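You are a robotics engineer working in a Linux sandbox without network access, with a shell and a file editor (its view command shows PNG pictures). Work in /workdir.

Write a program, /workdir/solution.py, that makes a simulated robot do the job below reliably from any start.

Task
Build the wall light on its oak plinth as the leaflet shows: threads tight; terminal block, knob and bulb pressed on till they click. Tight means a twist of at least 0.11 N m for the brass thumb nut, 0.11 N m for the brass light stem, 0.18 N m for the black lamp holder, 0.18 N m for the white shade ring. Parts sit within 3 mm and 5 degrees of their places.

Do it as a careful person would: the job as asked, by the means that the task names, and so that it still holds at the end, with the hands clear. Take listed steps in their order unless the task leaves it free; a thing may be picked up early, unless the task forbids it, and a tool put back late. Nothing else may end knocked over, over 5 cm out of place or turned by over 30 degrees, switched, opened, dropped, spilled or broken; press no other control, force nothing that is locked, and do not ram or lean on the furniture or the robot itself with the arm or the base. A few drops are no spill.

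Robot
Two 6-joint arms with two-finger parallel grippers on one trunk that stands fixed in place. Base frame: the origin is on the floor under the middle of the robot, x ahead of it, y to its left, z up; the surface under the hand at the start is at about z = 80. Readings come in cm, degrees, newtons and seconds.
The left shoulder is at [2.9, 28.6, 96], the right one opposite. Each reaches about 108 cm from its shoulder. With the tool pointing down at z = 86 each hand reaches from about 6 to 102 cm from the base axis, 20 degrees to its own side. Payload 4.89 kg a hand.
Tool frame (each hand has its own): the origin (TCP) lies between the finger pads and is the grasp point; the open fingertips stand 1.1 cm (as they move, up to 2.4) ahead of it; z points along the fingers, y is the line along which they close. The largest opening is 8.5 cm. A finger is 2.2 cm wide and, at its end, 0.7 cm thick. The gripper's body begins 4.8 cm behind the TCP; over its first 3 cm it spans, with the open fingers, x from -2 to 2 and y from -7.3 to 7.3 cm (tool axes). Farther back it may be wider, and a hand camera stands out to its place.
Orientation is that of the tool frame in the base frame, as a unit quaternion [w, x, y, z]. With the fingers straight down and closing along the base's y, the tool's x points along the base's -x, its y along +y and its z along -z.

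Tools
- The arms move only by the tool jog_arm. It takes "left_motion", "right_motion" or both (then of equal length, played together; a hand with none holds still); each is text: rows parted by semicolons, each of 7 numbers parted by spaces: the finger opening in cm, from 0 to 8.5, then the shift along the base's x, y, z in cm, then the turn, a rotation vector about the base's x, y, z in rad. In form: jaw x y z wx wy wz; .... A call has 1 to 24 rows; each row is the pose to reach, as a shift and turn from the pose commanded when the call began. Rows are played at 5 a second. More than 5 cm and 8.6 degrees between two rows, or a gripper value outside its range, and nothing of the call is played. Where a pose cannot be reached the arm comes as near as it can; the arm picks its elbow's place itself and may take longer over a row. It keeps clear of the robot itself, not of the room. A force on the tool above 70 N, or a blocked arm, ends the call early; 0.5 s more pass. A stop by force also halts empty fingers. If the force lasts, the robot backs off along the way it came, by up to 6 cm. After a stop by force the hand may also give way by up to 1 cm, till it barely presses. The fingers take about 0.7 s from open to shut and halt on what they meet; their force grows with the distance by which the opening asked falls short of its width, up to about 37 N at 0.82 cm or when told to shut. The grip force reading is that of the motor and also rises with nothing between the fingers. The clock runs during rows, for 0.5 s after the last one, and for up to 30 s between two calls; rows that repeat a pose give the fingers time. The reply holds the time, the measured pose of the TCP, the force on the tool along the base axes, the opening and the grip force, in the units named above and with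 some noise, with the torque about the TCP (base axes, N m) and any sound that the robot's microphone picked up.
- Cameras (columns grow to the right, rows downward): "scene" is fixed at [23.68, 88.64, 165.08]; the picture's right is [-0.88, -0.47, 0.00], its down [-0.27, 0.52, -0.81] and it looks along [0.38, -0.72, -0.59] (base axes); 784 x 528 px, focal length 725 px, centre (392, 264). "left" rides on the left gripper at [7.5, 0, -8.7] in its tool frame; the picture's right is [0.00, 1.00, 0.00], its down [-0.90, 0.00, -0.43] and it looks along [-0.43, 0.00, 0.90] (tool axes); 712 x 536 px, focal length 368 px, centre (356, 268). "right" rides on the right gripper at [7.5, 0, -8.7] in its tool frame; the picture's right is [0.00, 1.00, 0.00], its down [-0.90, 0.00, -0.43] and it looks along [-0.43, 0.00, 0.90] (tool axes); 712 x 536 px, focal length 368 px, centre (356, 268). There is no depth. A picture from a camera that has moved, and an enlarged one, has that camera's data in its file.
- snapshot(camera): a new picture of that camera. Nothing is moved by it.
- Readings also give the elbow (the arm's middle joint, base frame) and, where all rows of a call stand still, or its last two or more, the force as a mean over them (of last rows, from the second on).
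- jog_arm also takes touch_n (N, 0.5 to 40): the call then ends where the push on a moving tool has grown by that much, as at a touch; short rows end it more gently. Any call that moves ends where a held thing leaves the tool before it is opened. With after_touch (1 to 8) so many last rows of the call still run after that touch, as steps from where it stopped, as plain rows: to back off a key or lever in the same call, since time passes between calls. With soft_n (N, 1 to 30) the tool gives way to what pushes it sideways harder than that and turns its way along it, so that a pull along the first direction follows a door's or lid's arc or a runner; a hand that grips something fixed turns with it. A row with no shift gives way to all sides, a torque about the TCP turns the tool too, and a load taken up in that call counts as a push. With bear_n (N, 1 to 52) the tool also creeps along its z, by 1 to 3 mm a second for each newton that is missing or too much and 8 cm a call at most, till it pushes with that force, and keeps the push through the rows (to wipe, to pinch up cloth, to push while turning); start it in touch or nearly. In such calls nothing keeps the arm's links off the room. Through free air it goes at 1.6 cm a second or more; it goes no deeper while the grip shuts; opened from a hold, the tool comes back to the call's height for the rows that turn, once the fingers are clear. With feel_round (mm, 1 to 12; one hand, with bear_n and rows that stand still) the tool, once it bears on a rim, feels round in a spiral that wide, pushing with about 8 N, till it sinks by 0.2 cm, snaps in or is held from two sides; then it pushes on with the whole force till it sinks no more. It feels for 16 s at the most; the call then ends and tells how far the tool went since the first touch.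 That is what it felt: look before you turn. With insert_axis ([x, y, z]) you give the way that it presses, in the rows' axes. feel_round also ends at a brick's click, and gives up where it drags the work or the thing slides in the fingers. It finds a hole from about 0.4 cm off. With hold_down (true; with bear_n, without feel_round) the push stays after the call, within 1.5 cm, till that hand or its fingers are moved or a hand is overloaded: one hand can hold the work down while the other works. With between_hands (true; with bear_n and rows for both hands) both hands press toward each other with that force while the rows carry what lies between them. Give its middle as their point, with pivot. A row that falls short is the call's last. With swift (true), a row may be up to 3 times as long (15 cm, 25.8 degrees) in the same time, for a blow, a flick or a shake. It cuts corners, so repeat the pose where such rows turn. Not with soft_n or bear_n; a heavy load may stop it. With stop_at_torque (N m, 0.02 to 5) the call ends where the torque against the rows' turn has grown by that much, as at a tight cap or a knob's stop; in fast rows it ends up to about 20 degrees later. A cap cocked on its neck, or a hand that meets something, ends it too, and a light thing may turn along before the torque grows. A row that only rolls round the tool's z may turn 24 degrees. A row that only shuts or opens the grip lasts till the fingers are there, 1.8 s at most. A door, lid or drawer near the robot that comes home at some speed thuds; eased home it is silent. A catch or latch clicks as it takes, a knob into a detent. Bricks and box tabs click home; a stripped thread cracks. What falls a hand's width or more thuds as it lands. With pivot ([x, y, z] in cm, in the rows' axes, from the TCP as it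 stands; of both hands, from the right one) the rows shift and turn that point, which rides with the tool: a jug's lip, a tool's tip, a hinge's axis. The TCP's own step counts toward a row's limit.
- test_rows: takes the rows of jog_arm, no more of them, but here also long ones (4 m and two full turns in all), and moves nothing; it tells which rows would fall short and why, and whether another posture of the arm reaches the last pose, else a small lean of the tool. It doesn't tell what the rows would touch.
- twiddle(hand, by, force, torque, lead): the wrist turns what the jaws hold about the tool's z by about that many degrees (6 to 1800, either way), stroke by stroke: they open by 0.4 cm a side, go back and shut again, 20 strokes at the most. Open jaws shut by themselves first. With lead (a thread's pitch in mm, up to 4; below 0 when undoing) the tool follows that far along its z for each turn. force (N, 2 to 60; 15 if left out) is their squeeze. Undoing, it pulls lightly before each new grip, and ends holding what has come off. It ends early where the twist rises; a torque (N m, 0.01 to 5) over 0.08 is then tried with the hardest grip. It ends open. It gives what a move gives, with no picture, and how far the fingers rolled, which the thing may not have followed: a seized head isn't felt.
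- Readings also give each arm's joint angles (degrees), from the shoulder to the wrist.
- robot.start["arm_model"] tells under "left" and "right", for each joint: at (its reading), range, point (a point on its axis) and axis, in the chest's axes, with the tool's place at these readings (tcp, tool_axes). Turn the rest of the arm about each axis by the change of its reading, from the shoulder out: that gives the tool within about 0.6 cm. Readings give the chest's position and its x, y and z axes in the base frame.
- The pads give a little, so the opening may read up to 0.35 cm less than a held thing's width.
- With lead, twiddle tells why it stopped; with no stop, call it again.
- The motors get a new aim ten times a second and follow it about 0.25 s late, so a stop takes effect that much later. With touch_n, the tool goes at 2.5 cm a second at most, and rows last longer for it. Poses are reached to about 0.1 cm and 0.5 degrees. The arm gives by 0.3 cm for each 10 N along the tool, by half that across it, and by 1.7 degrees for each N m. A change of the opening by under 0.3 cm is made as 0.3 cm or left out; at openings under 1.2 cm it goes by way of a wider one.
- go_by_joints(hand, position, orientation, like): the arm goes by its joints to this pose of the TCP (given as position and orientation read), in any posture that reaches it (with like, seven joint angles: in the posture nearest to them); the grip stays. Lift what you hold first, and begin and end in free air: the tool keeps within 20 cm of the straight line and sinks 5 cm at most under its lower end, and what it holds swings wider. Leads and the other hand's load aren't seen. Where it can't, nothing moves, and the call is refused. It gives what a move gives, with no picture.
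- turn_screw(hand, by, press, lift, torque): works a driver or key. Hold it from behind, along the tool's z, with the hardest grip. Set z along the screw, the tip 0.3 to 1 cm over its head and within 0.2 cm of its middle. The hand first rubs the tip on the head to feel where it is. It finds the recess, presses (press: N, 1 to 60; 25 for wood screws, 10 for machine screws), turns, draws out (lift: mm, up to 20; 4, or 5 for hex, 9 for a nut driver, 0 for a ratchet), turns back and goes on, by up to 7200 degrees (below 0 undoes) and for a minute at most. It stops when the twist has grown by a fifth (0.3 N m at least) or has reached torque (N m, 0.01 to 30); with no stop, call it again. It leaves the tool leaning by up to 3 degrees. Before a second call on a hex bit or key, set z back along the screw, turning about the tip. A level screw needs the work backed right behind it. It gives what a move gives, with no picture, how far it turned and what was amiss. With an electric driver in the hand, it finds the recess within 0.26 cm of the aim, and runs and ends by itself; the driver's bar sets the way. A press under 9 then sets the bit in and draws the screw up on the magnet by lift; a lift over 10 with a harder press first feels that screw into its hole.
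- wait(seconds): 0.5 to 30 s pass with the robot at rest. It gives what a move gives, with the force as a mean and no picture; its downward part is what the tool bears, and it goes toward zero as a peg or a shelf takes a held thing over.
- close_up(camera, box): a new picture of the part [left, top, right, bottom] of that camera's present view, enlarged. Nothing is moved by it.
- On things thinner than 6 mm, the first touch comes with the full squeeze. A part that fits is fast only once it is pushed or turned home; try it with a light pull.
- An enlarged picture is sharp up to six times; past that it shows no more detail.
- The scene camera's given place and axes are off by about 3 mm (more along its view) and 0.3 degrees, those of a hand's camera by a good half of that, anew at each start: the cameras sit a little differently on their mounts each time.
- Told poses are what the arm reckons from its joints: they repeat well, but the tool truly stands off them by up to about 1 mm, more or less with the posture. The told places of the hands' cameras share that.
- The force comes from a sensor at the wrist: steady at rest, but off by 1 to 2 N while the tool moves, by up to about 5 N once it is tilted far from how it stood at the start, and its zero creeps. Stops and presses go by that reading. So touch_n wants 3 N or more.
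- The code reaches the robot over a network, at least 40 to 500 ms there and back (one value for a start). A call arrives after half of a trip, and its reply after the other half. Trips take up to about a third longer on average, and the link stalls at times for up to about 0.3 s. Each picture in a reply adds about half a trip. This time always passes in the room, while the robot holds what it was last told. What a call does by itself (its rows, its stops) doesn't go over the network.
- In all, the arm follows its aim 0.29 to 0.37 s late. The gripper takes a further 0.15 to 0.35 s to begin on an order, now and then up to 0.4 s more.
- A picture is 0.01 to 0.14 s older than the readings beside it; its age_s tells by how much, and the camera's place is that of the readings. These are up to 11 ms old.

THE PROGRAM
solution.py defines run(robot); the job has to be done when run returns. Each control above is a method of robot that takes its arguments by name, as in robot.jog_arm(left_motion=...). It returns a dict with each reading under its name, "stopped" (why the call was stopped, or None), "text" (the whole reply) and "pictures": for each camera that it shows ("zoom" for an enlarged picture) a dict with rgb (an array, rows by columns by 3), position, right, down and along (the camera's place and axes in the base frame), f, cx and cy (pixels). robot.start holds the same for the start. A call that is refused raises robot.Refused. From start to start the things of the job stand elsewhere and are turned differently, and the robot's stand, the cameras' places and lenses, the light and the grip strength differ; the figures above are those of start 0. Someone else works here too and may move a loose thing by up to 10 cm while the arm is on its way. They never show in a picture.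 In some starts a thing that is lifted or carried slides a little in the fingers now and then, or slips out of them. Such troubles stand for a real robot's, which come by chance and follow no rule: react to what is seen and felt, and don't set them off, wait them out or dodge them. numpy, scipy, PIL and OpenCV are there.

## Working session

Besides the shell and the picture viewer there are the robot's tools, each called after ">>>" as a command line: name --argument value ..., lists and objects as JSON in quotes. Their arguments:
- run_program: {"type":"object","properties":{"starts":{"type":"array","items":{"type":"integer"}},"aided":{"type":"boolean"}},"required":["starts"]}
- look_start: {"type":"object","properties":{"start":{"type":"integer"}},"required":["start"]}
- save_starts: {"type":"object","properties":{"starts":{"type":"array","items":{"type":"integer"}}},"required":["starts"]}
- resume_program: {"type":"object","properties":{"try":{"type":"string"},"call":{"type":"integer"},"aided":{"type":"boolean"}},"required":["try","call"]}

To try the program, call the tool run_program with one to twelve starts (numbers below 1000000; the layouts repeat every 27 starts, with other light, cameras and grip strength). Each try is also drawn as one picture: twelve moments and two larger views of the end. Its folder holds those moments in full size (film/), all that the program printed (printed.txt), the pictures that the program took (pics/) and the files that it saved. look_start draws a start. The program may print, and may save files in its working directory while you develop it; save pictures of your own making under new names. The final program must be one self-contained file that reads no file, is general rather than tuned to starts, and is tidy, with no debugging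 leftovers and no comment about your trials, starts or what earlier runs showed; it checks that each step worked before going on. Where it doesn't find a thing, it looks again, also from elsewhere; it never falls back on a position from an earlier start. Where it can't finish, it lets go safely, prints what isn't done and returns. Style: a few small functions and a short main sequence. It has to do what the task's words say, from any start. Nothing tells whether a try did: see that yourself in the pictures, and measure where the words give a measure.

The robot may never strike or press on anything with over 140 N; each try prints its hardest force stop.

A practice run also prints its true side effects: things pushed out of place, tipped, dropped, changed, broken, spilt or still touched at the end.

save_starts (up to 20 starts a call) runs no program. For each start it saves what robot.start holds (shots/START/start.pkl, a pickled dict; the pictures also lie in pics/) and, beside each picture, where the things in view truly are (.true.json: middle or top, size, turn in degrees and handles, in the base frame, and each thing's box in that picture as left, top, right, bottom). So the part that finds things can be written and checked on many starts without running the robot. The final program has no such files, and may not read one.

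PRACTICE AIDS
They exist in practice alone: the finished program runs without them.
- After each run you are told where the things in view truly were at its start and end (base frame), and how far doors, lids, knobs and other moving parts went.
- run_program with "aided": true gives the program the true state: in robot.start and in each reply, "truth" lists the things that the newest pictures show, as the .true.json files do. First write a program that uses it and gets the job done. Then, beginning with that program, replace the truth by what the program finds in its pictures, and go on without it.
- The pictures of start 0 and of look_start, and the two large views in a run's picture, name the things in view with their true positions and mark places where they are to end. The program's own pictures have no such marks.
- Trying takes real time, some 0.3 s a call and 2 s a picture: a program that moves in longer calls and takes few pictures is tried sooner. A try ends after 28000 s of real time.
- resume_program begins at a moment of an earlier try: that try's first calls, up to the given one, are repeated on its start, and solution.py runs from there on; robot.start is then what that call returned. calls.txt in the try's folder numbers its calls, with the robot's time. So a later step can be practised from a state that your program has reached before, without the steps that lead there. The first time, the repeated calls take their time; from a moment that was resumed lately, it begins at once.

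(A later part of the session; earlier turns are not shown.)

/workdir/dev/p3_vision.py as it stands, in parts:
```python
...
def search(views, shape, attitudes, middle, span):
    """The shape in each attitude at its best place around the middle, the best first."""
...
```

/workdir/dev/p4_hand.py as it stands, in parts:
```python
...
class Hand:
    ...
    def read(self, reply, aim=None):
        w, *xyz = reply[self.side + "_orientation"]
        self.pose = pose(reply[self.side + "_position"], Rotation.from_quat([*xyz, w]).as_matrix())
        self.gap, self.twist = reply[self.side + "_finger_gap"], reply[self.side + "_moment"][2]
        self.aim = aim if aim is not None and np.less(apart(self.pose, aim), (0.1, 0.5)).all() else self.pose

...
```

View /tmp/m.png

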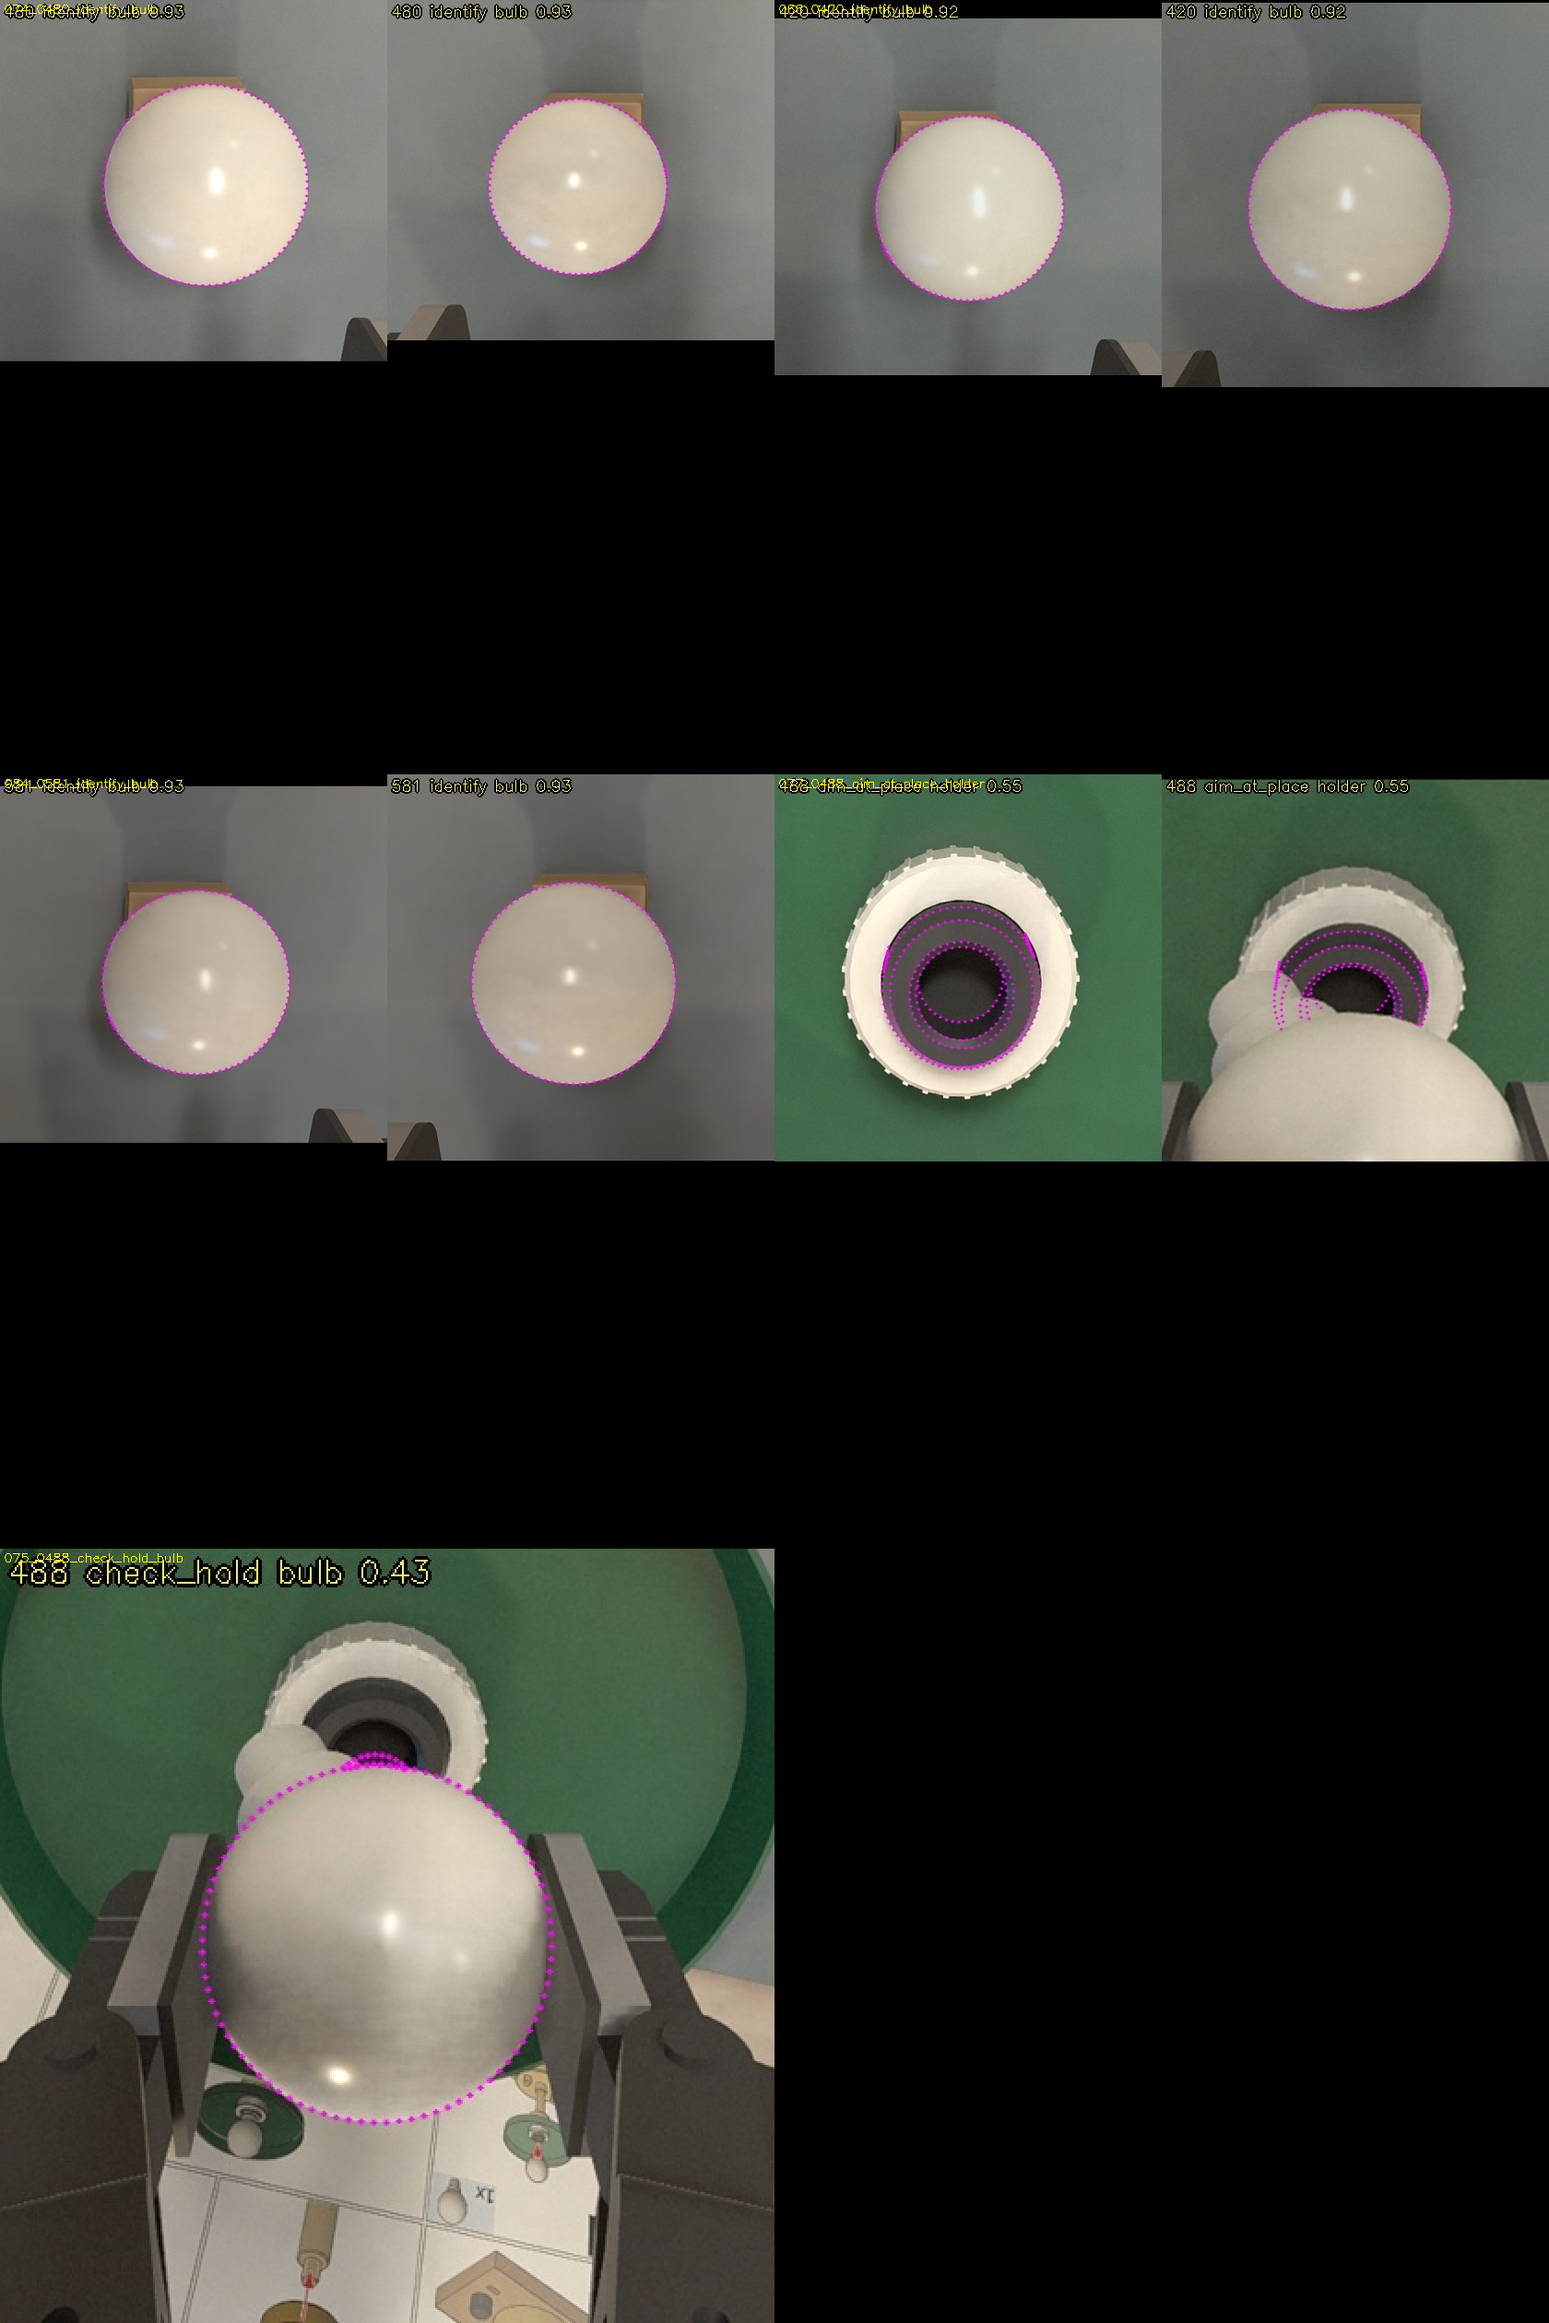

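```bash
cd /workdir; f=runs/014_start7/log.txt; sed -i 's/ *\(left\|right\) joints allow a turn about[^]]*\]//' runs/014*/log.txt; awk '/> complete cup/{c++} c==1' $f | head -75 | cut -c1-260; grep -h 'lower True\|lower False\|< tighten\|< press' runs/014_start{7,16,4}/log.txt | cut -c1-100 | head -90
```

```text
#294 t637 r1202 > complete cup
#294 t637 r1202 > examine left cup
  #295 t643 (5s) l n24 [8.50 -4.87 9.64 -11.15 -0.00 -0.01 -2.44]  -> p[71.57, 1.98, 86.5] tilt0.5 j6 -8 gap8.47 g0 F[-0.3, -0.2, 0.0] M[0.05, -0.04, 0.01]
  #297 t645 (1s) l n4 [8.50 2.77 4.63 0.02 0.01 -0.00 -0.01]  -> p[74.34, 6.56, 86.52] tilt0.1 j6 -13 gap8.47 g0 F[-0.1, -0.6, -0.1] M[0.11, -0.03, 0.01]
#298 t645 r1212 identify 42 cup score 0.74 len 88.8 p[71.77  4.9  80.82] tilt 0.5 dir 149 yaw 0.0 mid [71.76  4.9  81.47]
#298 t645 r1212 fit 43 examine cup score 0.73 len 88.7 p[71.76  4.9  80.84] tilt 0.0 dir 0 yaw 0.0 moved [-0.01  0.    0.02] 0.0 deg
#298 t645 r1212 > pick cup
#298 t645 r1212 > best_grasp cup
#298 t645 r1212 grasp left incline 0 width 4.4 shallow False open 6.0 direct True
  #299 t649 (2s) l n3 [6.00 -2.59 -1.71 -0.70 0.00 0.00 0.00]  -> p[71.79, 4.92, 85.86] tilt0.2 j6 -11 gap5.98 g0 F[0.3, -0.2, 0.6] M[0.05, 0.04, 0.01]
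  #300 t651 (2s) l n6 [6.00 0.00 0.00 -2.45 0.00 0.00 0.00] {'touch_n': 6} -> p[71.79, 4.9, 83.37] tilt0.1 j6 -11 gap5.98 g0 F[-0.3, -0.5, 0.5] M[0.08, -0.05, 0.02]
  #301 t653 (3s) l n1 [0.00 0.00 0.00 0.00 0.00 0.00 0.00]  -> p[71.79, 4.9, 83.39] tilt0.1 j6 -11 gap4.39 g41 F[-0.5, -0.5, 0.6] M[0.08, -0.07, 0.03]
  #302 t655 (3s) l n5 [0.00 0.00 0.00 3.45 0.00 0.00 0.00]  -> p[71.82, 4.87, 86.86] tilt0.1 j6 -11 gap4.39 g40 F[-0.1, -0.3, -0.3] M[0.06, -0.03, 0.01]
#302 t655 r1223 > aim_at_place left
  #303 t659 (5s) l n10 [0.00 8.60 -14.86 12.44 -0.08 -0.11 0.00]  -> p[80.41, -10.01, 99.28] tilt8.0 j6 -4 gap4.39 g41 F[-0.5, 0.0, -0.2] M[0.02, -0.08, 0.03]
  #305 t661 (3s) l n4 [0.00 -3.90 2.25 -2.00 0.08 0.11 0.00]  -> p[76.52, -7.75, 97.28] tilt0.4 j6 -4 gap4.39 g41 F[-0.7, -0.7, -0.3] M[0.13, -0.1, 0.01]
#306 t661 r1235 fit 44 check_hold cup score 0.56 len 41.7 p[76.54 -7.74 94.7 ] tilt 1.0 dir 180 yaw -0.3 moved [-0.    0.01 -0.04] 0.6 deg
#306 t661 r1235 fit 45 check_hold cup score 0.57 len 41.8 p[76.54 -7.74 94.69] tilt 1.1 dir -177 yaw -0.2 moved [ 0.    0.01 -0.05] 0.7 deg
#306 t661 r1235 fit 46 aim_at_place stem score 0.48 len 22.2 p[76.43 -7.7  86.95] tilt 0.0 dir 0 yaw 90.0 moved [-0.03  0.   -0.08] 0.0 deg
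#306 t661 r1235 > lower left
  #307 t663 (4s) l n3 [0.00 -0.06 0.03 -0.05 0.00 0.02 0.01]  -> p[76.44, -7.73, 97.24] tilt0.7 j6 -4 gap4.39 g40 F[-0.1, -1.1, -0.2] M[0.18, -0.02, 0.0]
  #308 t666 (6s) l n12 [0.00 0.00 0.00 -2.60 0.00 0.00 0.00] {'touch_n': 3} -> p[76.44, -7.73, 95.09] tilt0.7 j6 -4 gap4.39 g41 F[-0.5, -0.3, 0.6] M[0.07, -0.05, 0.0] stopped in row 12 (left hand): the force on the tool changed by as much as was asked; the com
  #309 t668 (4s) l n4 [0.00 0.00 0.00 0.00 0.00 0.00 0.00] {'bear_n': 4} -> p[76.44, -7.73, 95.09] tilt0.6 j6 -4 gap4.39 g40 F[-0.9, -0.1, 3.6] M[0.06, -0.09, 0.0]
#309 t668 r1249 < lower True height 0.06 off [-0.01  0.01]
#309 t668 r1249 > let_go left
  #310 t669 (3s) l n1 [5.40 0.00 0.00 0.00 0.00 0.00 0.00]  -> p[76.45, -7.72, 94.89] tilt1.1 j6 -4 gap5.37 g0 F[-0.1, -0.1, 0.6] M[0.03, -0.02, 0.02]
  #311 t671 (2s) l n4 [5.40 0.05 -0.01 2.43 0.00 0.00 0.00]  -> p[76.43, -7.76, 97.3] tilt1.1 j6 -4 gap5.37 g0 F[-0.3, 0.1, -0.7] M[0.0, -0.03, 0.01]
#311 t671 r1254 > verify left cup
#312 t671 r1257 fit 47 verify cup score 0.68 len 43.9 p[76.41 -7.74 92.52] tilt 0.4 dir 160 yaw 90.0 moved [-0.02 -0.04  0.07] 0.4 deg
#312 t671 r1257 > complete holder
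#312 t671 r1257 > examine right holder
  #313 t676 (6s) l n16 [8.50 -31.50 49.73 18.68 0.00 -0.02 0.53]  -> p[44.93, 42.01, 116.0] tilt0.4 j6 -20 gap8.53 g0 F[-0.4, -0.3, -0.1] M[0.05, -0.07, 0.0]
  #314 t679 (5s) r n13 [8.50 21.16 32.48 -27.01 0.00 0.00 0.53]  -> p[66.15, -9.44, 88.96] tilt0.2 j6 -13 gap8.53 g0 F[0.4, -0.5, 0.3] M[0.06, 0.02, -0.01]
  #316 t681 (3s) r n4 [8.50 -2.70 4.68 0.00 0.00 0.00 0.00]  -> p[63.43, -4.75, 89.0] tilt0.2 j6 -8 gap8.53 g0 F[0.1, 0.4, 0.5] M[-0.05, 0.02, 0.01]
#317 t681 r1276 identify 48 holder score 0.61 len 96.5 p[63.5  -7.79 80.86] tilt 0.2 dir -27 yaw 0.0 mid [63.51 -7.8  83.11]
#317 t681 r1276 fit 49 examine holder score 0.60 len 96.7 p[63.51 -7.8  80.86] tilt 0.0 dir 0 yaw 0.0 moved [ 0. -0.  0.] 0.0 deg
#317 t681 r1276 > pick holder
#317 t681 r1276 > best_grasp holder
#317 t681 r1276 grasp right incline 0 width 2.8 shallow False open 4.4 direct True
  #318 t685 (5s) r n3 [4.40 0.03 -3.06 0.24 0.00 0.00 0.00]  -> p[63.48, -7.84, 89.23] tilt0.0 j6 -11 gap4.35 g0 F[0.0, 0.7, 0.8] M[-0.09, -0.02, 0.01]
  #319 t687 (4s) r n8 [4.40 0.00 0.00 -3.20 0.00 0.00 0.00] {'touch_n': 6} -> p[63.51, -7.83, 86.05] tilt0.0 j6 -11 gap4.35 g0 F[0.3, 0.1, 0.9] M[-0.02, 0.02, -0.02]
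  #320 t690 (5s) r n1 [0.00 0.00 0.00 0.00 0.00 0.00 0.00]  -> p[63.52, -7.83, 86.07] tilt0.0 j6 -11 gap2.72 g41 F[0.4, 0.0, 1.1] M[-0.01, 0.03, -0.01]
  #321 t691 (4s) r n5 [0.00 0.00 0.00 4.20 0.00 0.00 0.00]  -> p[63.49, -7.83, 90.2] tilt0.0 j6 -11 gap2.72 g41 F[0.4, -0.1, 0.0] M[0.01, 0.03, -0.02]
#321 t691 r1294 > aim_at_place right
  #322 t695 (6s) r n10 [0.00 16.82 2.35 11.58 0.00 0.00 0.00]  -> p[80.33, -5.44, 101.79] tilt0.0 j6 -13 gap2.69 g40 F[0.1, 0.2, 0.3] M[-0.02, -0.03, 0.02]
  #324 t697 (4s) r n4 [0.00 -3.90 -2.25 -2.00 0.00 0.00 0.00]  -> p[76.42, -7.78, 99.83] tilt0.0 j6 -14 gap2.69 g41 F[0.5, -0.2, 0.4] M[0.02, 0.07, 0.0]
#325 t697 r1307 fit 50 check_hold holder score 0.52 len 37.8 p[76.42 -7.76 94.62] tilt 0.2 dir -59 yaw -0.1 moved [-0.    0.02 -0.03] 0.2 deg
#325 t697 r1307 fit 51 check_hold holder score 0.52 len 37.8 p[76.41 -7.75 94.62] tilt 0.3 dir -57 yaw -0.1 moved [-0.01  0.03 -0.04] 0.3 deg
#325 t697 r1307 fit 52 aim_at_place stem score 0.59 len 7.4 p[76.38 -7.56 86.82] tilt 0.0 dir 0 yaw 90.0 moved [-0.05  0.15 -0.13] 0.0 deg
#325 t697 r1307 > lower right
  #326 t699 (3s) r n3 [0.00 -0.05 0.22 -0.11 -0.00 -0.00 0.00]  -> p[76.37, -7.54, 99.71] tilt0.0 j6 -14 gap2.69 g42 F[0.3, 0.0, 0.0] M[0.0, 0.03, 0.0]
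  #327 t701 (3s) r n9 [0.00 0.00 0.00 -2.00 0.00 0.00 0.00] {'touch_n': 3} -> p[76.34, -7.57, 98.78] tilt0.0 j6 -14 gap2.69 g41 F[0.3, -0.4, 0.5] M[-0.04, 0.04, 0.0] stopped in row 6 (right hand): the force on the tool changed by as much as was asked; the comm
  #328 t703 (5s) r n4 [0.00 0.00 0.00 0.00 0.00 0.00 0.00] {'bear_n': 4} -> p[76.36, -7.6, 98.4] tilt0.1 j6 -14 gap2.69 g41 F[-1.2, -2.7, 2.4] M[-0.12, -0.05, 0.05]
  #329 t712 (33s) r n4 [0.00 0.00 0.00 0.00 0.00 0.00 0.00] {'bear_n': 8, 'feel_round': 3, 'insert_axis': [0, 0, -1]} -> p[76.28, -7.74, 98.38] tilt0.5 j6 -14 gap2.69 g41 F[-2.1, -0.7, 0.7] M[-0.15, 0.06, -0.02] stopped in row 4 (right hand): it sank and bears
#329 t712 r1352 < lower False height 0.66 off [-0.14  0.06]
  #330 t714 (5s) r n4 [0.00 0.00 0.00 1.34 0.00 0.00 0.00]  -> p[76.32, -7.63, 99.72] tilt0.7 j6 -14 gap2.69 g41 F[-0.2, 0.2, -0.7] M[-0.02, -0.02, 0.01]
#330 t714 r1357 > aim_at_place right
  #331 t716 (5s) r n4 [0.00 3.95 2.32 2.00 -0.01 0.01 0.01]  -> p[80.22, -5.37, 101.72] tilt0.1 j6 -13 gap2.69 g41 F[-0.4, 0.0, 0.5] M[-0.01, -0.05, 0.01]
  #333 t718 (4s) r n4 [0.00 -3.90 -2.25 -2.00 0.00 0.00 0.00]  -> p[76.36, -7.65, 99.75] tilt0.4 j6 -14 gap2.69 g41 F[-0.2, 0.7, -0.1] M[-0.1, -0.02, 0.0]
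#334 t718 r1370 fit 53 check_hold holder score 0.52 len 37.6 p[76.31 -7.68 94.54] tilt 1.0 dir 29 yaw 0.1 moved [-0.04 -0.01 -0.  ] 0.7 deg
#334 t718 r1370 fit 54 check_hold holder score 0.52 len 37.6 p[76.31 -7.67 94.54] tilt 1.1 dir 27 yaw 0.1 moved [-0.04 -0.01 -0.01] 0.8 deg
#334 t718 r1370 fit 55 aim_at_place stem score 0.58 len 7.2 p[76.32 -7.52 86.79] tilt 0.0 dir 0 yaw 90.0 moved [-0.05  0.04 -0.03] 0.0 deg
#334 t718 r1370 > lower right
  #335 t720 (3s) r n3 [0.00 -0.07 0.11 -0.05 0.01 -0.02 -0.00]  -> p[76.26, -7.54, 99.73] tilt1.2 j6 -14 gap2.69 g41 F[0.2, 0.2, -0.1] M[-0.02, 0.04, 0.02]
  #336 t722 (6s) r n9 [0.00 0.00 0.00 -2.00 0.00 0.00 0.00] {'touch_n': 3} -> p[76.29, -7.58, 98.39] tilt1.0 j6 -14 gap2.69 g41 F[0.6, -0.4, 1.0] M[-0.04, 0.13, 0.02] stopped in row 7 (right hand): the force on the tool changed by as much as was asked; the com
  #337 t724 (5s) r n4 [0.00 0.00 0.00 0.00 0.00 0.00 0.00] {'bear_n': 4} -> p[76.3, -7.56, 98.38] tilt0.9 j6 -14 gap2.69 g40 F[0.0, -3.1, 3.2] M[-0.07, 0.14, 0.04]
  #338 t729 (18s) r n4 [0.00 0.00 0.00 0.00 0.00 0.00 0.00] {'bear_n': 8, 'feel_round': 3, 'insert_axis': [0, 0, -1]} -> p[76.17, -7.72, 98.4] tilt1.6 j6 -14 gap2.69 g41 F[2.6, 0.8, -0.4] M[-0.14, 0.12, 0.02] stopped in row 4 (right hand): it sank and bears ag
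#338 t729 r1402 < lower False height 0.70 off [-0.13  0.06]
  #339 t731 (4s) r n4 [0.00 0.00 0.00 1.30 0.00 0.00 0.00]  -> p[76.15, -7.71, 99.71] tilt1.7 j6 -14 gap2.69 g41 F[0.1, 0.3, 0.2] M[-0.05, 0.01, 0.0]
#339 t731 r1407 > aim_at_place right
  #340 t733 (4s) r n4 [0.00 4.02 2.43 2.06 -0.01 0.01 -0.00]  -> p[80.06, -5.38, 101.73] tilt1.0 j6 -13 gap2.69 g40 F[-0.3, 0.1, 0.8] M[-0.04, -0.05, 0.01]
  #342 t735 (4s) r n4 [0.00 -3.77 -2.16 -2.03 -0.00 0.00 -0.00]  -> p[76.39, -7.48, 99.69] tilt0.6 j6 -14 gap2.69 g41 F[0.6, 0.1, 0.4] M[-0.02, 0.07, 0.01]
#343 t735 r1419 fit 56 check_hold holder score 0.53 len 37.4 p[76.36 -7.46 94.48] tilt 1.0 dir 9 yaw 0.1 moved [-0.04 -0.01 -0.  ] 0.8 deg
#343 t735 r1419 fit 57 check_hold holder score 0.53 len 37.4 p[76.36 -7.46 94.48] tilt 1.0 dir 8 yaw 0.1 moved [-0.04 -0.01 -0.  ] 0.8 deg
#343 t735 r1419 fit 58 aim_at_place stem score 0.57 len 8.0 p[76.27 -7.52 86.83] tilt 0.0 dir 0 yaw 90.0 moved [-0.05 -0.    0.04] 0.0 deg
#52 t115 r198 < lower True height 0.24 off [ 0.07 -0.02]
#53 t117 r205 < press True height 0.11 off [0.05 0.01]
#72 t157 r261 < lower True height 0.08 off [ 0.01 -0.05]
#90 t189 r314 < lower True height 0.73 off [0.07 0.02]
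#141 t311 r568 < tighten True height 0.02 off [-0.11  0.04]
#160 t345 r631 < lower True height 0.45 off [0.06 0.1 ]
#208 t455 r867 < tighten True height 0.10 off [-0.07  0.15]
#228 t492 r926 < lower True height 0.10 off [ 0.01 -0.01]
#229 t494 r932 < press True height -0.04 off [-0.01 -0.01]
#262 t561 r1035 < lower True height 0.32 off [-0.    0.04]
#291 t633 r1195 < tighten True height 0.07 off [-0.1   0.09]
#309 t668 r1249 < lower True height 0.06 off [-0.01  0.01]
#329 t712 r1352 < lower False height 0.66 off [-0.14  0.06]
#338 t729 r1402 < lower False height 0.70 off [-0.13  0.06]
#347 t747 r1454 < lower False height 0.71 off [ 0.01 -0.  ]
#374 t810 r1588 < lower False height 0.66 off [-0.04 -0.08]
#383 t830 r1627 < lower False height 0.69 off [-0.2  -0.07]
#392 t850 r1669 < lower False height 0.76 off [-0.08  0.08]
#419 t907 r1764 < lower False height 0.99 off [-0.14  0.29]
#428 t924 r1799 < lower False height 0.80 off [0.03 0.04]
#437 t943 r1838 < lower False height 0.81 off [-0.  0.]
#464 t997 r1938 < lower False height 0.81 off [-0.18  0.08]
#473 t1018 r1990 < lower False height 0.86 off [-0.15  0.09]
#482 t1039 r2047 < lower False height 0.87 off [-0.12  0.02]
#509 t1090 r2152 < lower False height 0.91 off [0.12 0.05]
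#518 t1110 r2200 < lower False height 0.98 off [-0.06 -0.01]
#527 t1131 r2258 < lower False height 1.00 off [-0.09  0.14]
#554 t1184 r2359 < lower False height 0.89 off [-0.09  0.05]
#563 t1212 r2441 < lower False height 0.91 off [-0.03 -0.02]
#572 t1232 r2490 < lower False height 0.94 off [-0.02  0.02]
#599 t1284 r2605 < lower False height 0.99 off [-0.02  0.08]
#608 t1302 r2649 < lower False height 1.06 off [-0.17  0.07]
#617 t1318 r2694 < lower False height 0.95 off [-0.12  0.09]
#644 t1380 r2851 < lower False height 0.97 off [-0.09 -0.03]
#653 t1398 r2903 < lower False height 0.92 off [0.05 0.08]
#662 t1416 r2949 < lower False height 0.97 off [0.05 0.03]
#52 t104 r177 < lower True height 0.28 off [ 0.02 -0.08]
#53 t106 r182 < press True height 0.15 off [ 0.03 -0.04]
#71 t138 r233 < lower True height -0.02 off [ 0.04 -0.01]
#89 t166 r278 < lower True height 0.53 off [ 0.01 -0.  ]
#135 t270 r503 < tighten True height 0.01 off [-0.01  0.02]
#153 t300 r551 < lower True height 0.45 off [-0.03  0.12]
#199 t401 r760 < tighten True height -0.02 off [-0.    0.03]
#218 t435 r815 < lower True height 0.05 off [-0.01 -0.02]
#219 t437 r822 < press True height -0.06 off [-0.   -0.04]
#252 t499 r908 < lower True height 0.31 off [-0.03 -0.03]
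#281 t568 r1035 < tighten True height 0.08 off [-0.04  0.02]
#299 t598 r1089 < lower True height 0.03 off [-0.03  0.  ]
#318 t632 r1147 < lower True height 0.40 off [-0.03 -0.04]
#346 t702 r1305 < tighten True height 0.08 off [-0.06  0.01]
#364 t735 r1371 < lower True height -0.08 off [ 0.02 -0.05]
#382 t768 r1433 < lower True height 0.71 off [-0.    0.02]
#412 t831 r1579 < tighten True height 0.10 off [-0.02 -0.01]
#431 t867 r1624 < lower True height 0.27 off [0.03 0.04]
#434 t873 r1637 < press False height -0.91 off [ 0.05 -0.06]
#442 t885 r1655 < lower True height -0.76 off [ 0.01 -0.1 ]
#445 t891 r1670 < press False height -0.83 off [ 0.06 -0.04]
#453 t903 r1691 < lower True height -0.76 off [-0.04 -0.  ]
#456 t909 r1708 < press False height -0.84 off [ 0.02 -0.05]
#67 t141 r236 < lower True height 0.29 off [0.04 0.14]
#68 t143 r241 < press True height 0.09 off [0.06 0.1 ]
#101 t208 r339 < lower True height -0.00 off [ 0.05 -0.09]
#120 t244 r404 < lower True height 0.45 off [-0.05  0.06]
#179 t367 r667 < tighten True height -0.03 off [-0.03 -0.05]
#199 t410 r732 < lower True height 0.39 off [ 0.08 -0.01]
#258 t533 r1029 < tighten False height -0.04 off [-0.02  0.03]
#276 t560 r1112 < tighten True height -0.02 off [0.09 0.03]
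#294 t591 r1168 < lower True height 0.00 off [ 0.01 -0.05]
#295 t593 r1174 < press True height -0.18 off [ 0.04 -0.05]
#327 t656 r1276 < lower True height 0.28 off [-0.01 -0.03]
#364 t735 r1449 < tighten True height 0.03 off [-0.02  0.01]
#382 t768 r1514 < lower True height 0.09 off [-0.07 -0.02]
#400 t800 r1567 < lower True height 0.52 off [-0.03 -0.04]
#430 t872 r1701 < tighten True height 0.14 off [-0.07  0.  ]
#532 t1028 r1930 < lower True height -0.14 off [0.05 0.03]
#550 t1060 r1988 < lower True height 0.71 off [-0.04  0.06]
#573 t1126 r2140 < tighten True height 0.07 off [-0.05  0.03]
#592 t1163 r2199 < lower True height 0.31 off [0.   0.02]
#595 t1169 r2213 < press False height -1.43 off [ 0.  -0.1]
#603 t1182 r2242 < lower True height -0.24 off [ 0.02 -0.11]
#606 t1188 r2262 < press False height -1.51 off [ 0.03 -0.15]
#614 t1202 r2289 < lower True height -0.79 off [-0.01 -0.17]
#617 t1208 r2305 < press False height -1.49 off [ 0.01 -0.25]
```

```bash
cd /workdir; cat > dev/tw.py <<'E'
import sys,re
for f in sys.argv[1:]:
    L=open(f+'/log.txt').read().split('\n');lab='';on=False;print(f)
    for l in L:
        if '> complete' in l: lab=l.split()[-1]
        if '> screw' in l: S=[];sc=True
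        m=re.search(r'p\[[-\d.]+, [-\d.]+, ([-\d.]+)\].*F\[([-\d., ]+)\] M\[[-\d.]+, [-\d.]+, ([-\d.]+)\](.*)',l)
        if m and 'stop_at_torque' in l: S.append('%s/F%s/%s%s'%(m[1],m[2].split()[-1],m[3],'!' if 'stopped' in m[4] else ''))
        if '> tighten' in l: on=True;T=[];print('  ',lab,' '.join(S));S=[]
        elif on and m: T.append(m[3])
        if '< tighten' in l: on=False;print('        ',' '.join(T[:4]),'|',' '.join(T[4:]),l.split('<')[1])
E
python3 dev/tw.py runs/014_start*; grep -h ' examine .* score' runs/014*/log.txt | awk '{print $7,$14,$15,$16}' | sort | head -70; awk '/> screw/{c++} c==1' runs/014_start1/log.txt | head -14 | cut -c1-250
```

```text
runs/014_start1
   nut1 89.01/F4.4/0.02 88.97/F0.3/-0.02 88.88/F0.1/-0.01 88.82/F-0.1/0.01 88.71/F0.1/0.0 88.56/F0.1/0.0 88.53/F0.5/-0.01 88.59/F0.6/-0.08!
         0.0 -0.01 -0.01 -0.01 | 0.06 0.1 0.16 0.21 0.18 0.11 0.1 0.08 0.18 0.23  tighten True height -0.00 off [-0.05  0.05]
   nut2 89.06/F0.4/0.01 89.0/F-0.2/0.0 88.87/F-0.4/0.01 88.84/F0.0/-0.01 88.76/F-0.3/0.02 88.71/F0.1/-0.02 88.63/F-0.1/0.02 88.61/F-0.4/-0.15!
         -0.01 -0.01 -0.01 0.01 | 0.15 0.14 0.09 0.09 0.17 0.24  tighten True height -0.01 off [-0.08  0.06]
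   stem 92.43/F5.8/0.02 92.35/F-0.3/-0.01 92.29/F0.1/-0.01 92.2/F-0.2/0.01 92.14/F-0.2/-0.15!
         0.0 -0.01 -0.02 -0.02 | 0.16 0.19 0.26  tighten True height -0.03 off [0.03 0.04]
   holder 98.36/F0.5/0.03 98.11/F0.8/0.03 98.06/F1.0/0.0 98.01/F0.5/0.01 97.99/F0.7/-0.09!
         -0.01 -0.01 0.0 0.01 | 0.12 0.17 0.24 0.36 0.48  tighten True height 0.21 off [-0.05  0.03]
   ring 98.6/F4.0/0.03 98.53/F3.3/0.05 98.37/F0.5/0.04 98.2/F0.6/0.03 98.17/F0.5/-0.18!
         0.0 -0.01 0.0 -0.01 | 0.18 0.3 0.5  tighten True height 0.16 off [-0.04 -0.01]
runs/014_start16
   nut1 89.17/F2.7/0.01 89.04/F-0.2/0.0 88.99/F0.6/0.0 88.92/F0.4/0.01 88.85/F0.0/0.0 88.78/F0.3/0.0 88.7/F0.5/-0.02 88.7/F0.4/-0.09!
         -0.05 -0.03 -0.03 -0.01 | 0.04 0.12 0.14 0.16 0.18 0.21  tighten True height 0.01 off [-0.01  0.02]
   nut2 89.16/F4.3/-0.01 89.01/F-0.1/0.0 88.96/F0.6/0.0 88.87/F0.3/-0.01 88.81/F-0.5/-0.02 88.67/F0.4/-0.01 88.62/F0.9/-0.02 88.74/F0.3/-0.07!
         -0.03 -0.02 -0.03 -0.01 | 0.08 0.05 0.09 0.13 0.18 0.22  tighten True height -0.02 off [-0.    0.03]
   stem 92.6/F5.0/0.01 92.59/F2.7/-0.02 92.55/F0.9/-0.01 92.51/F0.7/-0.01 92.39/F0.3/-0.13!
         -0.01 -0.01 -0.02 -0.02 | 0.13 0.19 0.18 0.32  tighten True height 0.08 off [-0.04  0.02]
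   holder 98.26/F3.4/0.04 98.24/F-0.1/0.03 98.13/F0.4/0.01 98.05/F0.9/0.01 97.95/F0.0/-0.12!
         -0.01 -0.01 -0.01 -0.01 | 0.18 0.23 0.36  tighten True height 0.08 off [-0.06  0.01]
   ring 98.6/F4.0/0.04 98.39/F0.2/0.03 98.22/F0.0/0.01 98.04/F0.3/0.02 98.03/F0.0/-0.07!
         -0.02 -0.01 -0.01 -0.01 | 0.11 0.15 0.17 0.2 0.49  tighten True height 0.10 off [-0.02 -0.01]
runs/014_start4
   nut1 89.05/F4.0/0.03 89.02/F0.2/0.02 88.95/F0.1/0.03 88.92/F0.4/0.02 88.81/F0.5/0.03 88.73/F0.1/0.02 88.7/F-0.1/0.02 88.69/F-0.1/-0.1!
         0.01 0.01 0.01 0.04 | 0.11 0.13 0.07 0.03 0.11 0.18 0.16 0.11 0.09 0.05 0.05 0.19 0.17 0.14 0.12 0.04 0.03 0.15 0.17  tighten True height -0.03 off [-0.03 -0.05]
   nut2 89.06/F0.7/0.01 88.98/F0.9/0.01 88.95/F-0.4/0.02 88.86/F0.3/0.01 88.83/F0.5/0.02 88.68/F0.3/0.02 88.53/F0.5/0.01 88.59/F0.3/-0.01!
         -0.02 -0.02 0.03 0.0 | 0.05 0.08 0.09 0.02 0.07 0.11 0.13 0.13 0.12 0.11 0.1 0.05 0.07 0.18 0.13 0.12 0.05 -0.01 0.04  tighten False height -0.04 off [-0.02  0.03]
   nut2 88.69/F0.2/-0.2!
         0.0 -0.04 -0.04 -0.03 | 0.1 0.14 0.15 0.1 0.09 0.07 0.06 0.13 0.11  tighten True height -0.02 off [0.09 0.03]
   stem 92.47/F5.6/0.02 92.36/F-0.7/0.01 92.28/F0.3/0.02 92.17/F-0.7/0.01 92.19/F-0.2/0.03 92.29/F0.0/-0.04!
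         0.0 -0.01 -0.01 -0.01 | 0.1 0.15 0.19 0.19 0.15 0.11 0.24  tighten True height 0.03 off [-0.02  0.01]
   holder 98.25/F2.9/0.02 98.13/F-0.8/0.02 98.03/F-0.1/0.04 97.95/F0.1/0.03 97.92/F0.9/-0.08!
         0.0 0.0 0.0 0.0 | 0.14 0.19 0.29 0.36 0.39  tighten True height 0.14 off [-0.07  0.  ]
   ring 98.43/F3.9/0.02 98.32/F0.1/0.03 98.12/F0.1/0.04 98.01/F-0.4/-0.16!
         0.0 0.01 0.0 0.02 | 0.19 0.38  tighten True height 0.07 off [-0.05  0.03]
runs/014_start7
   nut1 89.79/F-1.9/0.02 89.01/F-0.1/0.02 89.01/F-0.1/0.02 88.89/F-0.3/0.0 88.86/F0.0/0.02 88.76/F0.9/0.02 88.66/F-0.3/0.0 88.6/F-0.7/0.02!
         0.01 0.0 0.0 0.01 | 0.05 0.08 0.1 0.17 0.14 0.1 0.02 0.1 0.19 0.24  tighten True height 0.02 off [-0.11  0.04]
   nut2 89.04/F1.6/0.02 88.99/F0.2/0.01 88.94/F-0.2/0.01 88.91/F-0.2/-0.01 88.83/F-0.1/0.01 88.73/F0.2/-0.01 88.64/F-0.2/0.02 88.67/F1.1/-0.05!
         0.0 0.0 -0.01 -0.02 | 0.04 0.08 0.07 0.09 0.13 0.17 0.21 0.24  tighten True height 0.10 off [-0.07  0.15]
   stem 92.73/F5.8/0.03 92.5/F0.2/0.02 92.4/F0.0/0.01 92.34/F0.7/0.02 92.25/F-0.1/-0.09!
         0.01 0.0 0.01 -0.04 | 0.16 0.21 0.21 0.31  tighten True height 0.07 off [-0.1   0.09]
block 80.12] tilt 0.0
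block 80.91] tilt 0.0
block 80.97] tilt 0.0
block 81.01] tilt 0.0
cup 80.79] tilt 0.0
cup 80.82] tilt 0.0
cup 80.84] tilt 0.0
cup 80.88] tilt 0.0
holder -11.14 79.97] tilt
holder -11.22 79.93] tilt
holder -24.52 79.92] tilt
holder 79.93] tilt 0.0
holder 79.94] tilt 0.0
holder 79.95] tilt 0.0
holder 79.95] tilt 0.0
holder 79.96] tilt 0.0
holder 79.97] tilt 0.0
holder 79.98] tilt 0.0
holder 80.86] tilt 0.0
knob -16.21 80. ]
knob -17.78 80.84] tilt
knob 80. ] tilt
knob 80.89] tilt 0.0
nut 79.9 ] tilt
nut 79.91] tilt 0.0
nut 79.99] tilt 0.0
nut 80.81] tilt 0.0
nut 80.82] tilt 0.0
nut 80.82] tilt 0.0
nut 80.86] tilt 0.0
nut 80.9 ] tilt
ring -34.12 79.96] tilt
ring -38.6 80. ]
rose 79.91] tilt 0.0
rose 80.77] tilt 0.0
rose 80.81] tilt 0.0
rose 80.82] tilt 0.0
rose 80.86] tilt 0.0
shade -21.47 80.87] tilt
shade -23.02 80.91] tilt
shade -23.77 80.92] tilt
shade -24.45 80.92] tilt
shade -25.04 80.92] tilt
shade -25.69 80.91] tilt
shade -27.9 80.84] tilt
shade -28.68 80.86] tilt
shade -29.42 80.85] tilt
shade -30.17 80.85] tilt
shade -30.94 80.86] tilt
shade -31.63 80.85] tilt
shade -32.29 80.85] tilt
stem 79.75] tilt 0.0
stem 79.76] tilt 0.0
stem 79.77] tilt 0.0
stem 79.89] tilt 0.0
#89 t157 r264 > screw left
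  #90 t159 (6s) l n8 [0.00 0.01 0.01 -0.03 0.01 -0.01 -2.09] {'stop_at_torque': 0.08} -> p[80.95, 1.03, 89.01] tilt0.4 j6 -160 gap1.56 g39 F[-1.8, 3.0, 4.4] M[-0.01, 0.03, 0.02]
  #91 t161 (3s) l n1 [2.40 0.00 0.00 0.00 0.00 0.00 0.00]  -> p[80.94, 1.03, 89.02] tilt0.4 j6 -160 gap2.44 g0 F[0.0, 0.0, 0.2] M[0.0, 0.0, 0.0]
  #92 t164 (4s) l n16 [2.40 -0.03 -0.04 0.00 0.00 -0.00 -0.70]  -> p[80.95, 0.96, 88.83] tilt0.4 j6 160 gap2.44 g0 F[-0.1, -0.1, 1.0] M[0.02, -0.02, -0.01]
  #93 t166 (1s) l n3 [2.40 0.08 0.05 0.21 0.01 0.00 -0.00]  -> p[81.07, 0.95, 89.02] tilt0.2 j6 160 gap2.44 g0 F[-0.1, -0.6, 0.0] M[0.09, -0.01, -0.01]
  #94 t167 (2s) l n1 [0.00 0.00 0.00 0.00 0.00 0.00 0.00]  -> p[81.08, 0.96, 89.02] tilt0.2 j6 160 gap1.56 g39 F[0.1, -0.5, 0.3] M[0.14, -0.02, 0.0]
  #95 t171 (12s) l n16 [0.00 -0.01 -0.04 -0.07 0.00 0.00 0.70] {'stop_at_torque': 0.08} -> p[81.04, 0.99, 88.97] tilt0.3 j6 -160 gap1.56 g38 F[1.1, 0.3, 0.3] M[0.05, 0.01, -0.02]
  #96 t172 (3s) l n1 [2.40 0.00 0.00 0.00 0.00 0.00 0.00]  -> p[81.04, 0.95, 88.98] tilt0.3 j6 -160 gap2.44 g0 F[-0.3, -0.5, 0.5] M[0.06, -0.03, -0.01]
  #97 t176 (5s) l n16 [2.40 0.01 0.02 0.00 0.00 0.00 -0.70]  -> p[81.09, 0.97, 88.96] tilt0.3 j6 160 gap2.44 g0 F[-0.2, 0.1, 0.0] M[-0.01, -0.02, -0.01]
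  #98 t177 (1s) l n3 [2.40 0.00 0.02 -0.00 0.00 0.00 0.00]  -> p[81.09, 0.96, 88.98] tilt0.1 j6 160 gap2.44 g0 F[-0.1, 0.2, 0.2] M[-0.03, 0.0, -0.01]
  #99 t178 (2s) l n1 [0.00 0.00 0.00 0.00 0.00 0.00 0.00]  -> p[81.07, 0.94, 88.98] tilt0.1 j6 160 gap1.56 g39 F[-0.8, -1.3, 0.5] M[0.02, 0.05, 0.01]
  #100 t182 (12s) l n16 [0.00 -0.03 -0.04 -0.07 0.00 0.00 0.70] {'stop_at_torque': 0.08} -> p[81.08, 0.99, 88.88] tilt0.3 j6 -160 gap1.56 g39 F[1.7, 0.9, 0.1] M[0.08, 0.0, -0.01]
  #101 t183 (3s) l n1 [2.40 0.00 0.00 0.00 0.00 0.00 0.00]  -> p[81.0, 0.96, 88.89] tilt0.3 j6 -160 gap2.44 g0 F[0.1, -0.3, 0.2] M[0.05, 0.01, -0.01]
  #102 t187 (5s) l n16 [2.40 0.00 0.01 0.00 0.00 0.00 -0.70]  -> p[81.02, 0.95, 88.91] tilt0.2 j6 160 gap2.44 g0 F[0.2, -0.3, 0.4] M[0.05, 0.04, -0.01]
```

```bash
cd /workdir; awk '/> aim_at_place/{c++} c==3' runs/014_start7/log.txt | head -24 | cut -c1-250; grep -h '^#.*! ' runs/014*/log.txt | grep -v 'plinth is not\|pick it slipped\|seat\|find_again' | head; grep -h 'stopped' runs/014*/log.txt | grep -v 'stop_at_torque\|touch_n\|feel_round' | cut -c1-300 | head; grep -h 'heard\|short' runs/014*/log.txt | sed 's/.*M\[[^]]*\]//' | sort | uniq -c | sort -rn | cut -c1-300 | head -20
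```

```text
#83 t176 r289 > aim_at_place left
  #84 t180 (6s) l n9 [0.00 17.35 -20.34 6.53 -0.01 -0.03 -0.26]  -> p[82.73, -5.19, 93.96] tilt2.1 j6 -37 gap1.56 g40 F[-0.1, -0.2, -0.3] M[0.04, -0.02, 0.0]
  #86 t182 (3s) l n4 [0.00 -6.59 1.37 -2.00 0.02 0.03 -0.00]  -> p[76.13, -3.91, 91.94] tilt0.3 j6 -36 gap1.56 g41 F[0.1, -0.4, -0.2] M[0.08, 0.01, 0.01]
#87 t182 r303 fit 17 check_hold nut score 0.48 len 9.5 p[76.05 -3.82 88.76] tilt 1.0 dir 96 yaw -14.9 moved [-0.07  0.1  -0.18] 0.9 deg
#87 t182 r303 fit 18 check_hold nut score 0.65 len 9.9 p[76.15 -3.95 88.55] tilt 2.4 dir 125 yaw -14.7 moved [ 0.03 -0.03 -0.38] 2.5 deg
#87 t182 r303 fit 19 aim_at_place rose score 0.40 len 116.4 p[76.22 -7.53 83.02] tilt 0.0 dir 0 yaw 90.3 moved [ 0.04 -0.07  0.06] 0.1 deg
#87 t182 r303 > lower left
  #88 t185 (2s) l n3 [0.00 0.13 -0.10 0.46 0.03 0.02 0.00]  -> p[76.32, -3.96, 92.4] tilt2.6 j6 -36 gap1.56 g40 F[-0.7, -0.2, -0.2] M[0.03, -0.11, -0.01]
  #89 t187 (4s) l n12 [0.00 0.00 0.00 -3.40 0.00 0.00 0.00] {'touch_n': 3} -> p[76.25, -3.93, 90.08] tilt2.5 j6 -36 gap1.56 g41 F[-1.2, -0.7, 0.3] M[0.11, -0.01, 0.0] stopped in row 9 (left hand): the force on the tool changed by as much as was asked
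  #90 t189 (5s) l n4 [0.00 0.00 0.00 0.00 0.00 0.00 0.00] {'bear_n': 4} -> p[76.24, -3.95, 89.73] tilt2.5 j6 -36 gap1.56 g41 F[-2.1, -0.2, -0.5] M[0.05, 0.07, 0.01]
#90 t189 r314 < lower True height 0.73 off [0.07 0.02]
#90 t189 r314 > screw left
  #91 t193 (13s) l n18 [0.00 -0.17 0.07 -0.03 0.00 0.00 -2.16] {'stop_at_torque': 0.08} -> p[76.02, -3.85, 89.79] tilt2.1 j6 -159 gap1.56 g41 F[-2.2, 0.1, -1.9] M[0.11, 0.13, 0.02]
  #92 t195 (3s) l n1 [2.40 0.00 0.00 0.00 0.00 0.00 0.00]  -> p[76.09, -3.88, 89.77] tilt2.7 j6 -159 gap2.45 g0 F[-0.6, -0.5, -0.4] M[0.08, -0.07, 0.01]
  #93 t201 (6s) l n24 [2.40 0.23 0.01 0.00 0.00 0.00 -3.08]  -> p[76.37, -3.9, 89.84] tilt2.3 j6 24 gap2.45 g0 F[-0.3, -0.2, 0.0] M[0.04, -0.04, 0.0]
  #94 t205 (5s) l n18 [2.40 -0.20 0.06 0.00 -0.00 -0.00 2.37]  -> p[76.17, -3.82, 89.82] tilt2.4 j6 160 gap2.45 g0 F[-0.4, -0.6, -0.3] M[0.09, -0.07, 0.02]
  #95 t206 (2s) l n3 [2.40 0.08 -0.13 -0.70 0.03 0.04 0.01]  -> p[76.18, -3.94, 89.1] tilt0.0 j6 160 gap2.45 g0 F[-0.3, -0.8, -0.3] M[0.12, -0.06, 0.02]
  #96 t208 (3s) l n1 [0.00 0.00 0.00 0.00 0.00 0.00 0.00]  -> p[76.25, -3.97, 89.11] tilt0.1 j6 160 gap1.56 g41 F[-0.1, -0.3, -0.6] M[0.01, 0.03, 0.03]
  #97 t212 (16s) l n16 [0.00 -0.02 -0.04 -0.07 0.00 0.00 0.70] {'stop_at_torque': 0.08} -> p[76.27, -3.98, 89.01] tilt0.1 j6 -160 gap1.56 g41 F[2.4, -0.8, -0.1] M[0.03, -0.18, 0.02]
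  #98 t214 (4s) l n1 [2.40 0.00 0.00 0.00 0.00 0.00 0.00]  -> p[76.24, -3.98, 89.01] tilt0.1 j6 -160 gap2.45 g0 F[-0.2, -0.3, -0.3] M[0.05, -0.05, 0.0]
  #99 t218 (4s) l n16 [2.40 0.01 0.03 0.00 0.00 0.00 -0.70]  -> p[76.25, -3.99, 89.06] tilt0.5 j6 160 gap2.45 g0 F[-0.2, -0.2, -0.5] M[0.03, -0.04, -0.01]
  #100 t219 (2s) l n3 [2.40 0.00 0.01 0.01 0.00 0.00 0.00]  -> p[76.25, -3.99, 89.06] tilt0.5 j6 160 gap2.45 g0 F[-0.2, 0.0, -0.7] M[0.01, -0.04, 0.0]
  #101 t221 (3s) l n1 [0.00 0.00 0.00 0.00 0.00 0.00 0.00]  -> p[76.23, -4.05, 89.08] tilt0.4 j6 160 gap1.56 g41 F[-1.5, -1.4, -0.4] M[0.01, -0.05, 0.02]
  #102 t225 (14s) l n16 [0.00 0.00 0.00 -0.07 0.00 0.00 0.70] {'stop_at_torque': 0.08} -> p[76.27, -3.94, 89.01] tilt0.4 j6 -160 gap1.56 g41 F[-0.4, 2.1, -0.1] M[0.23, -0.18, 0.02]
      8  heard: snap
```

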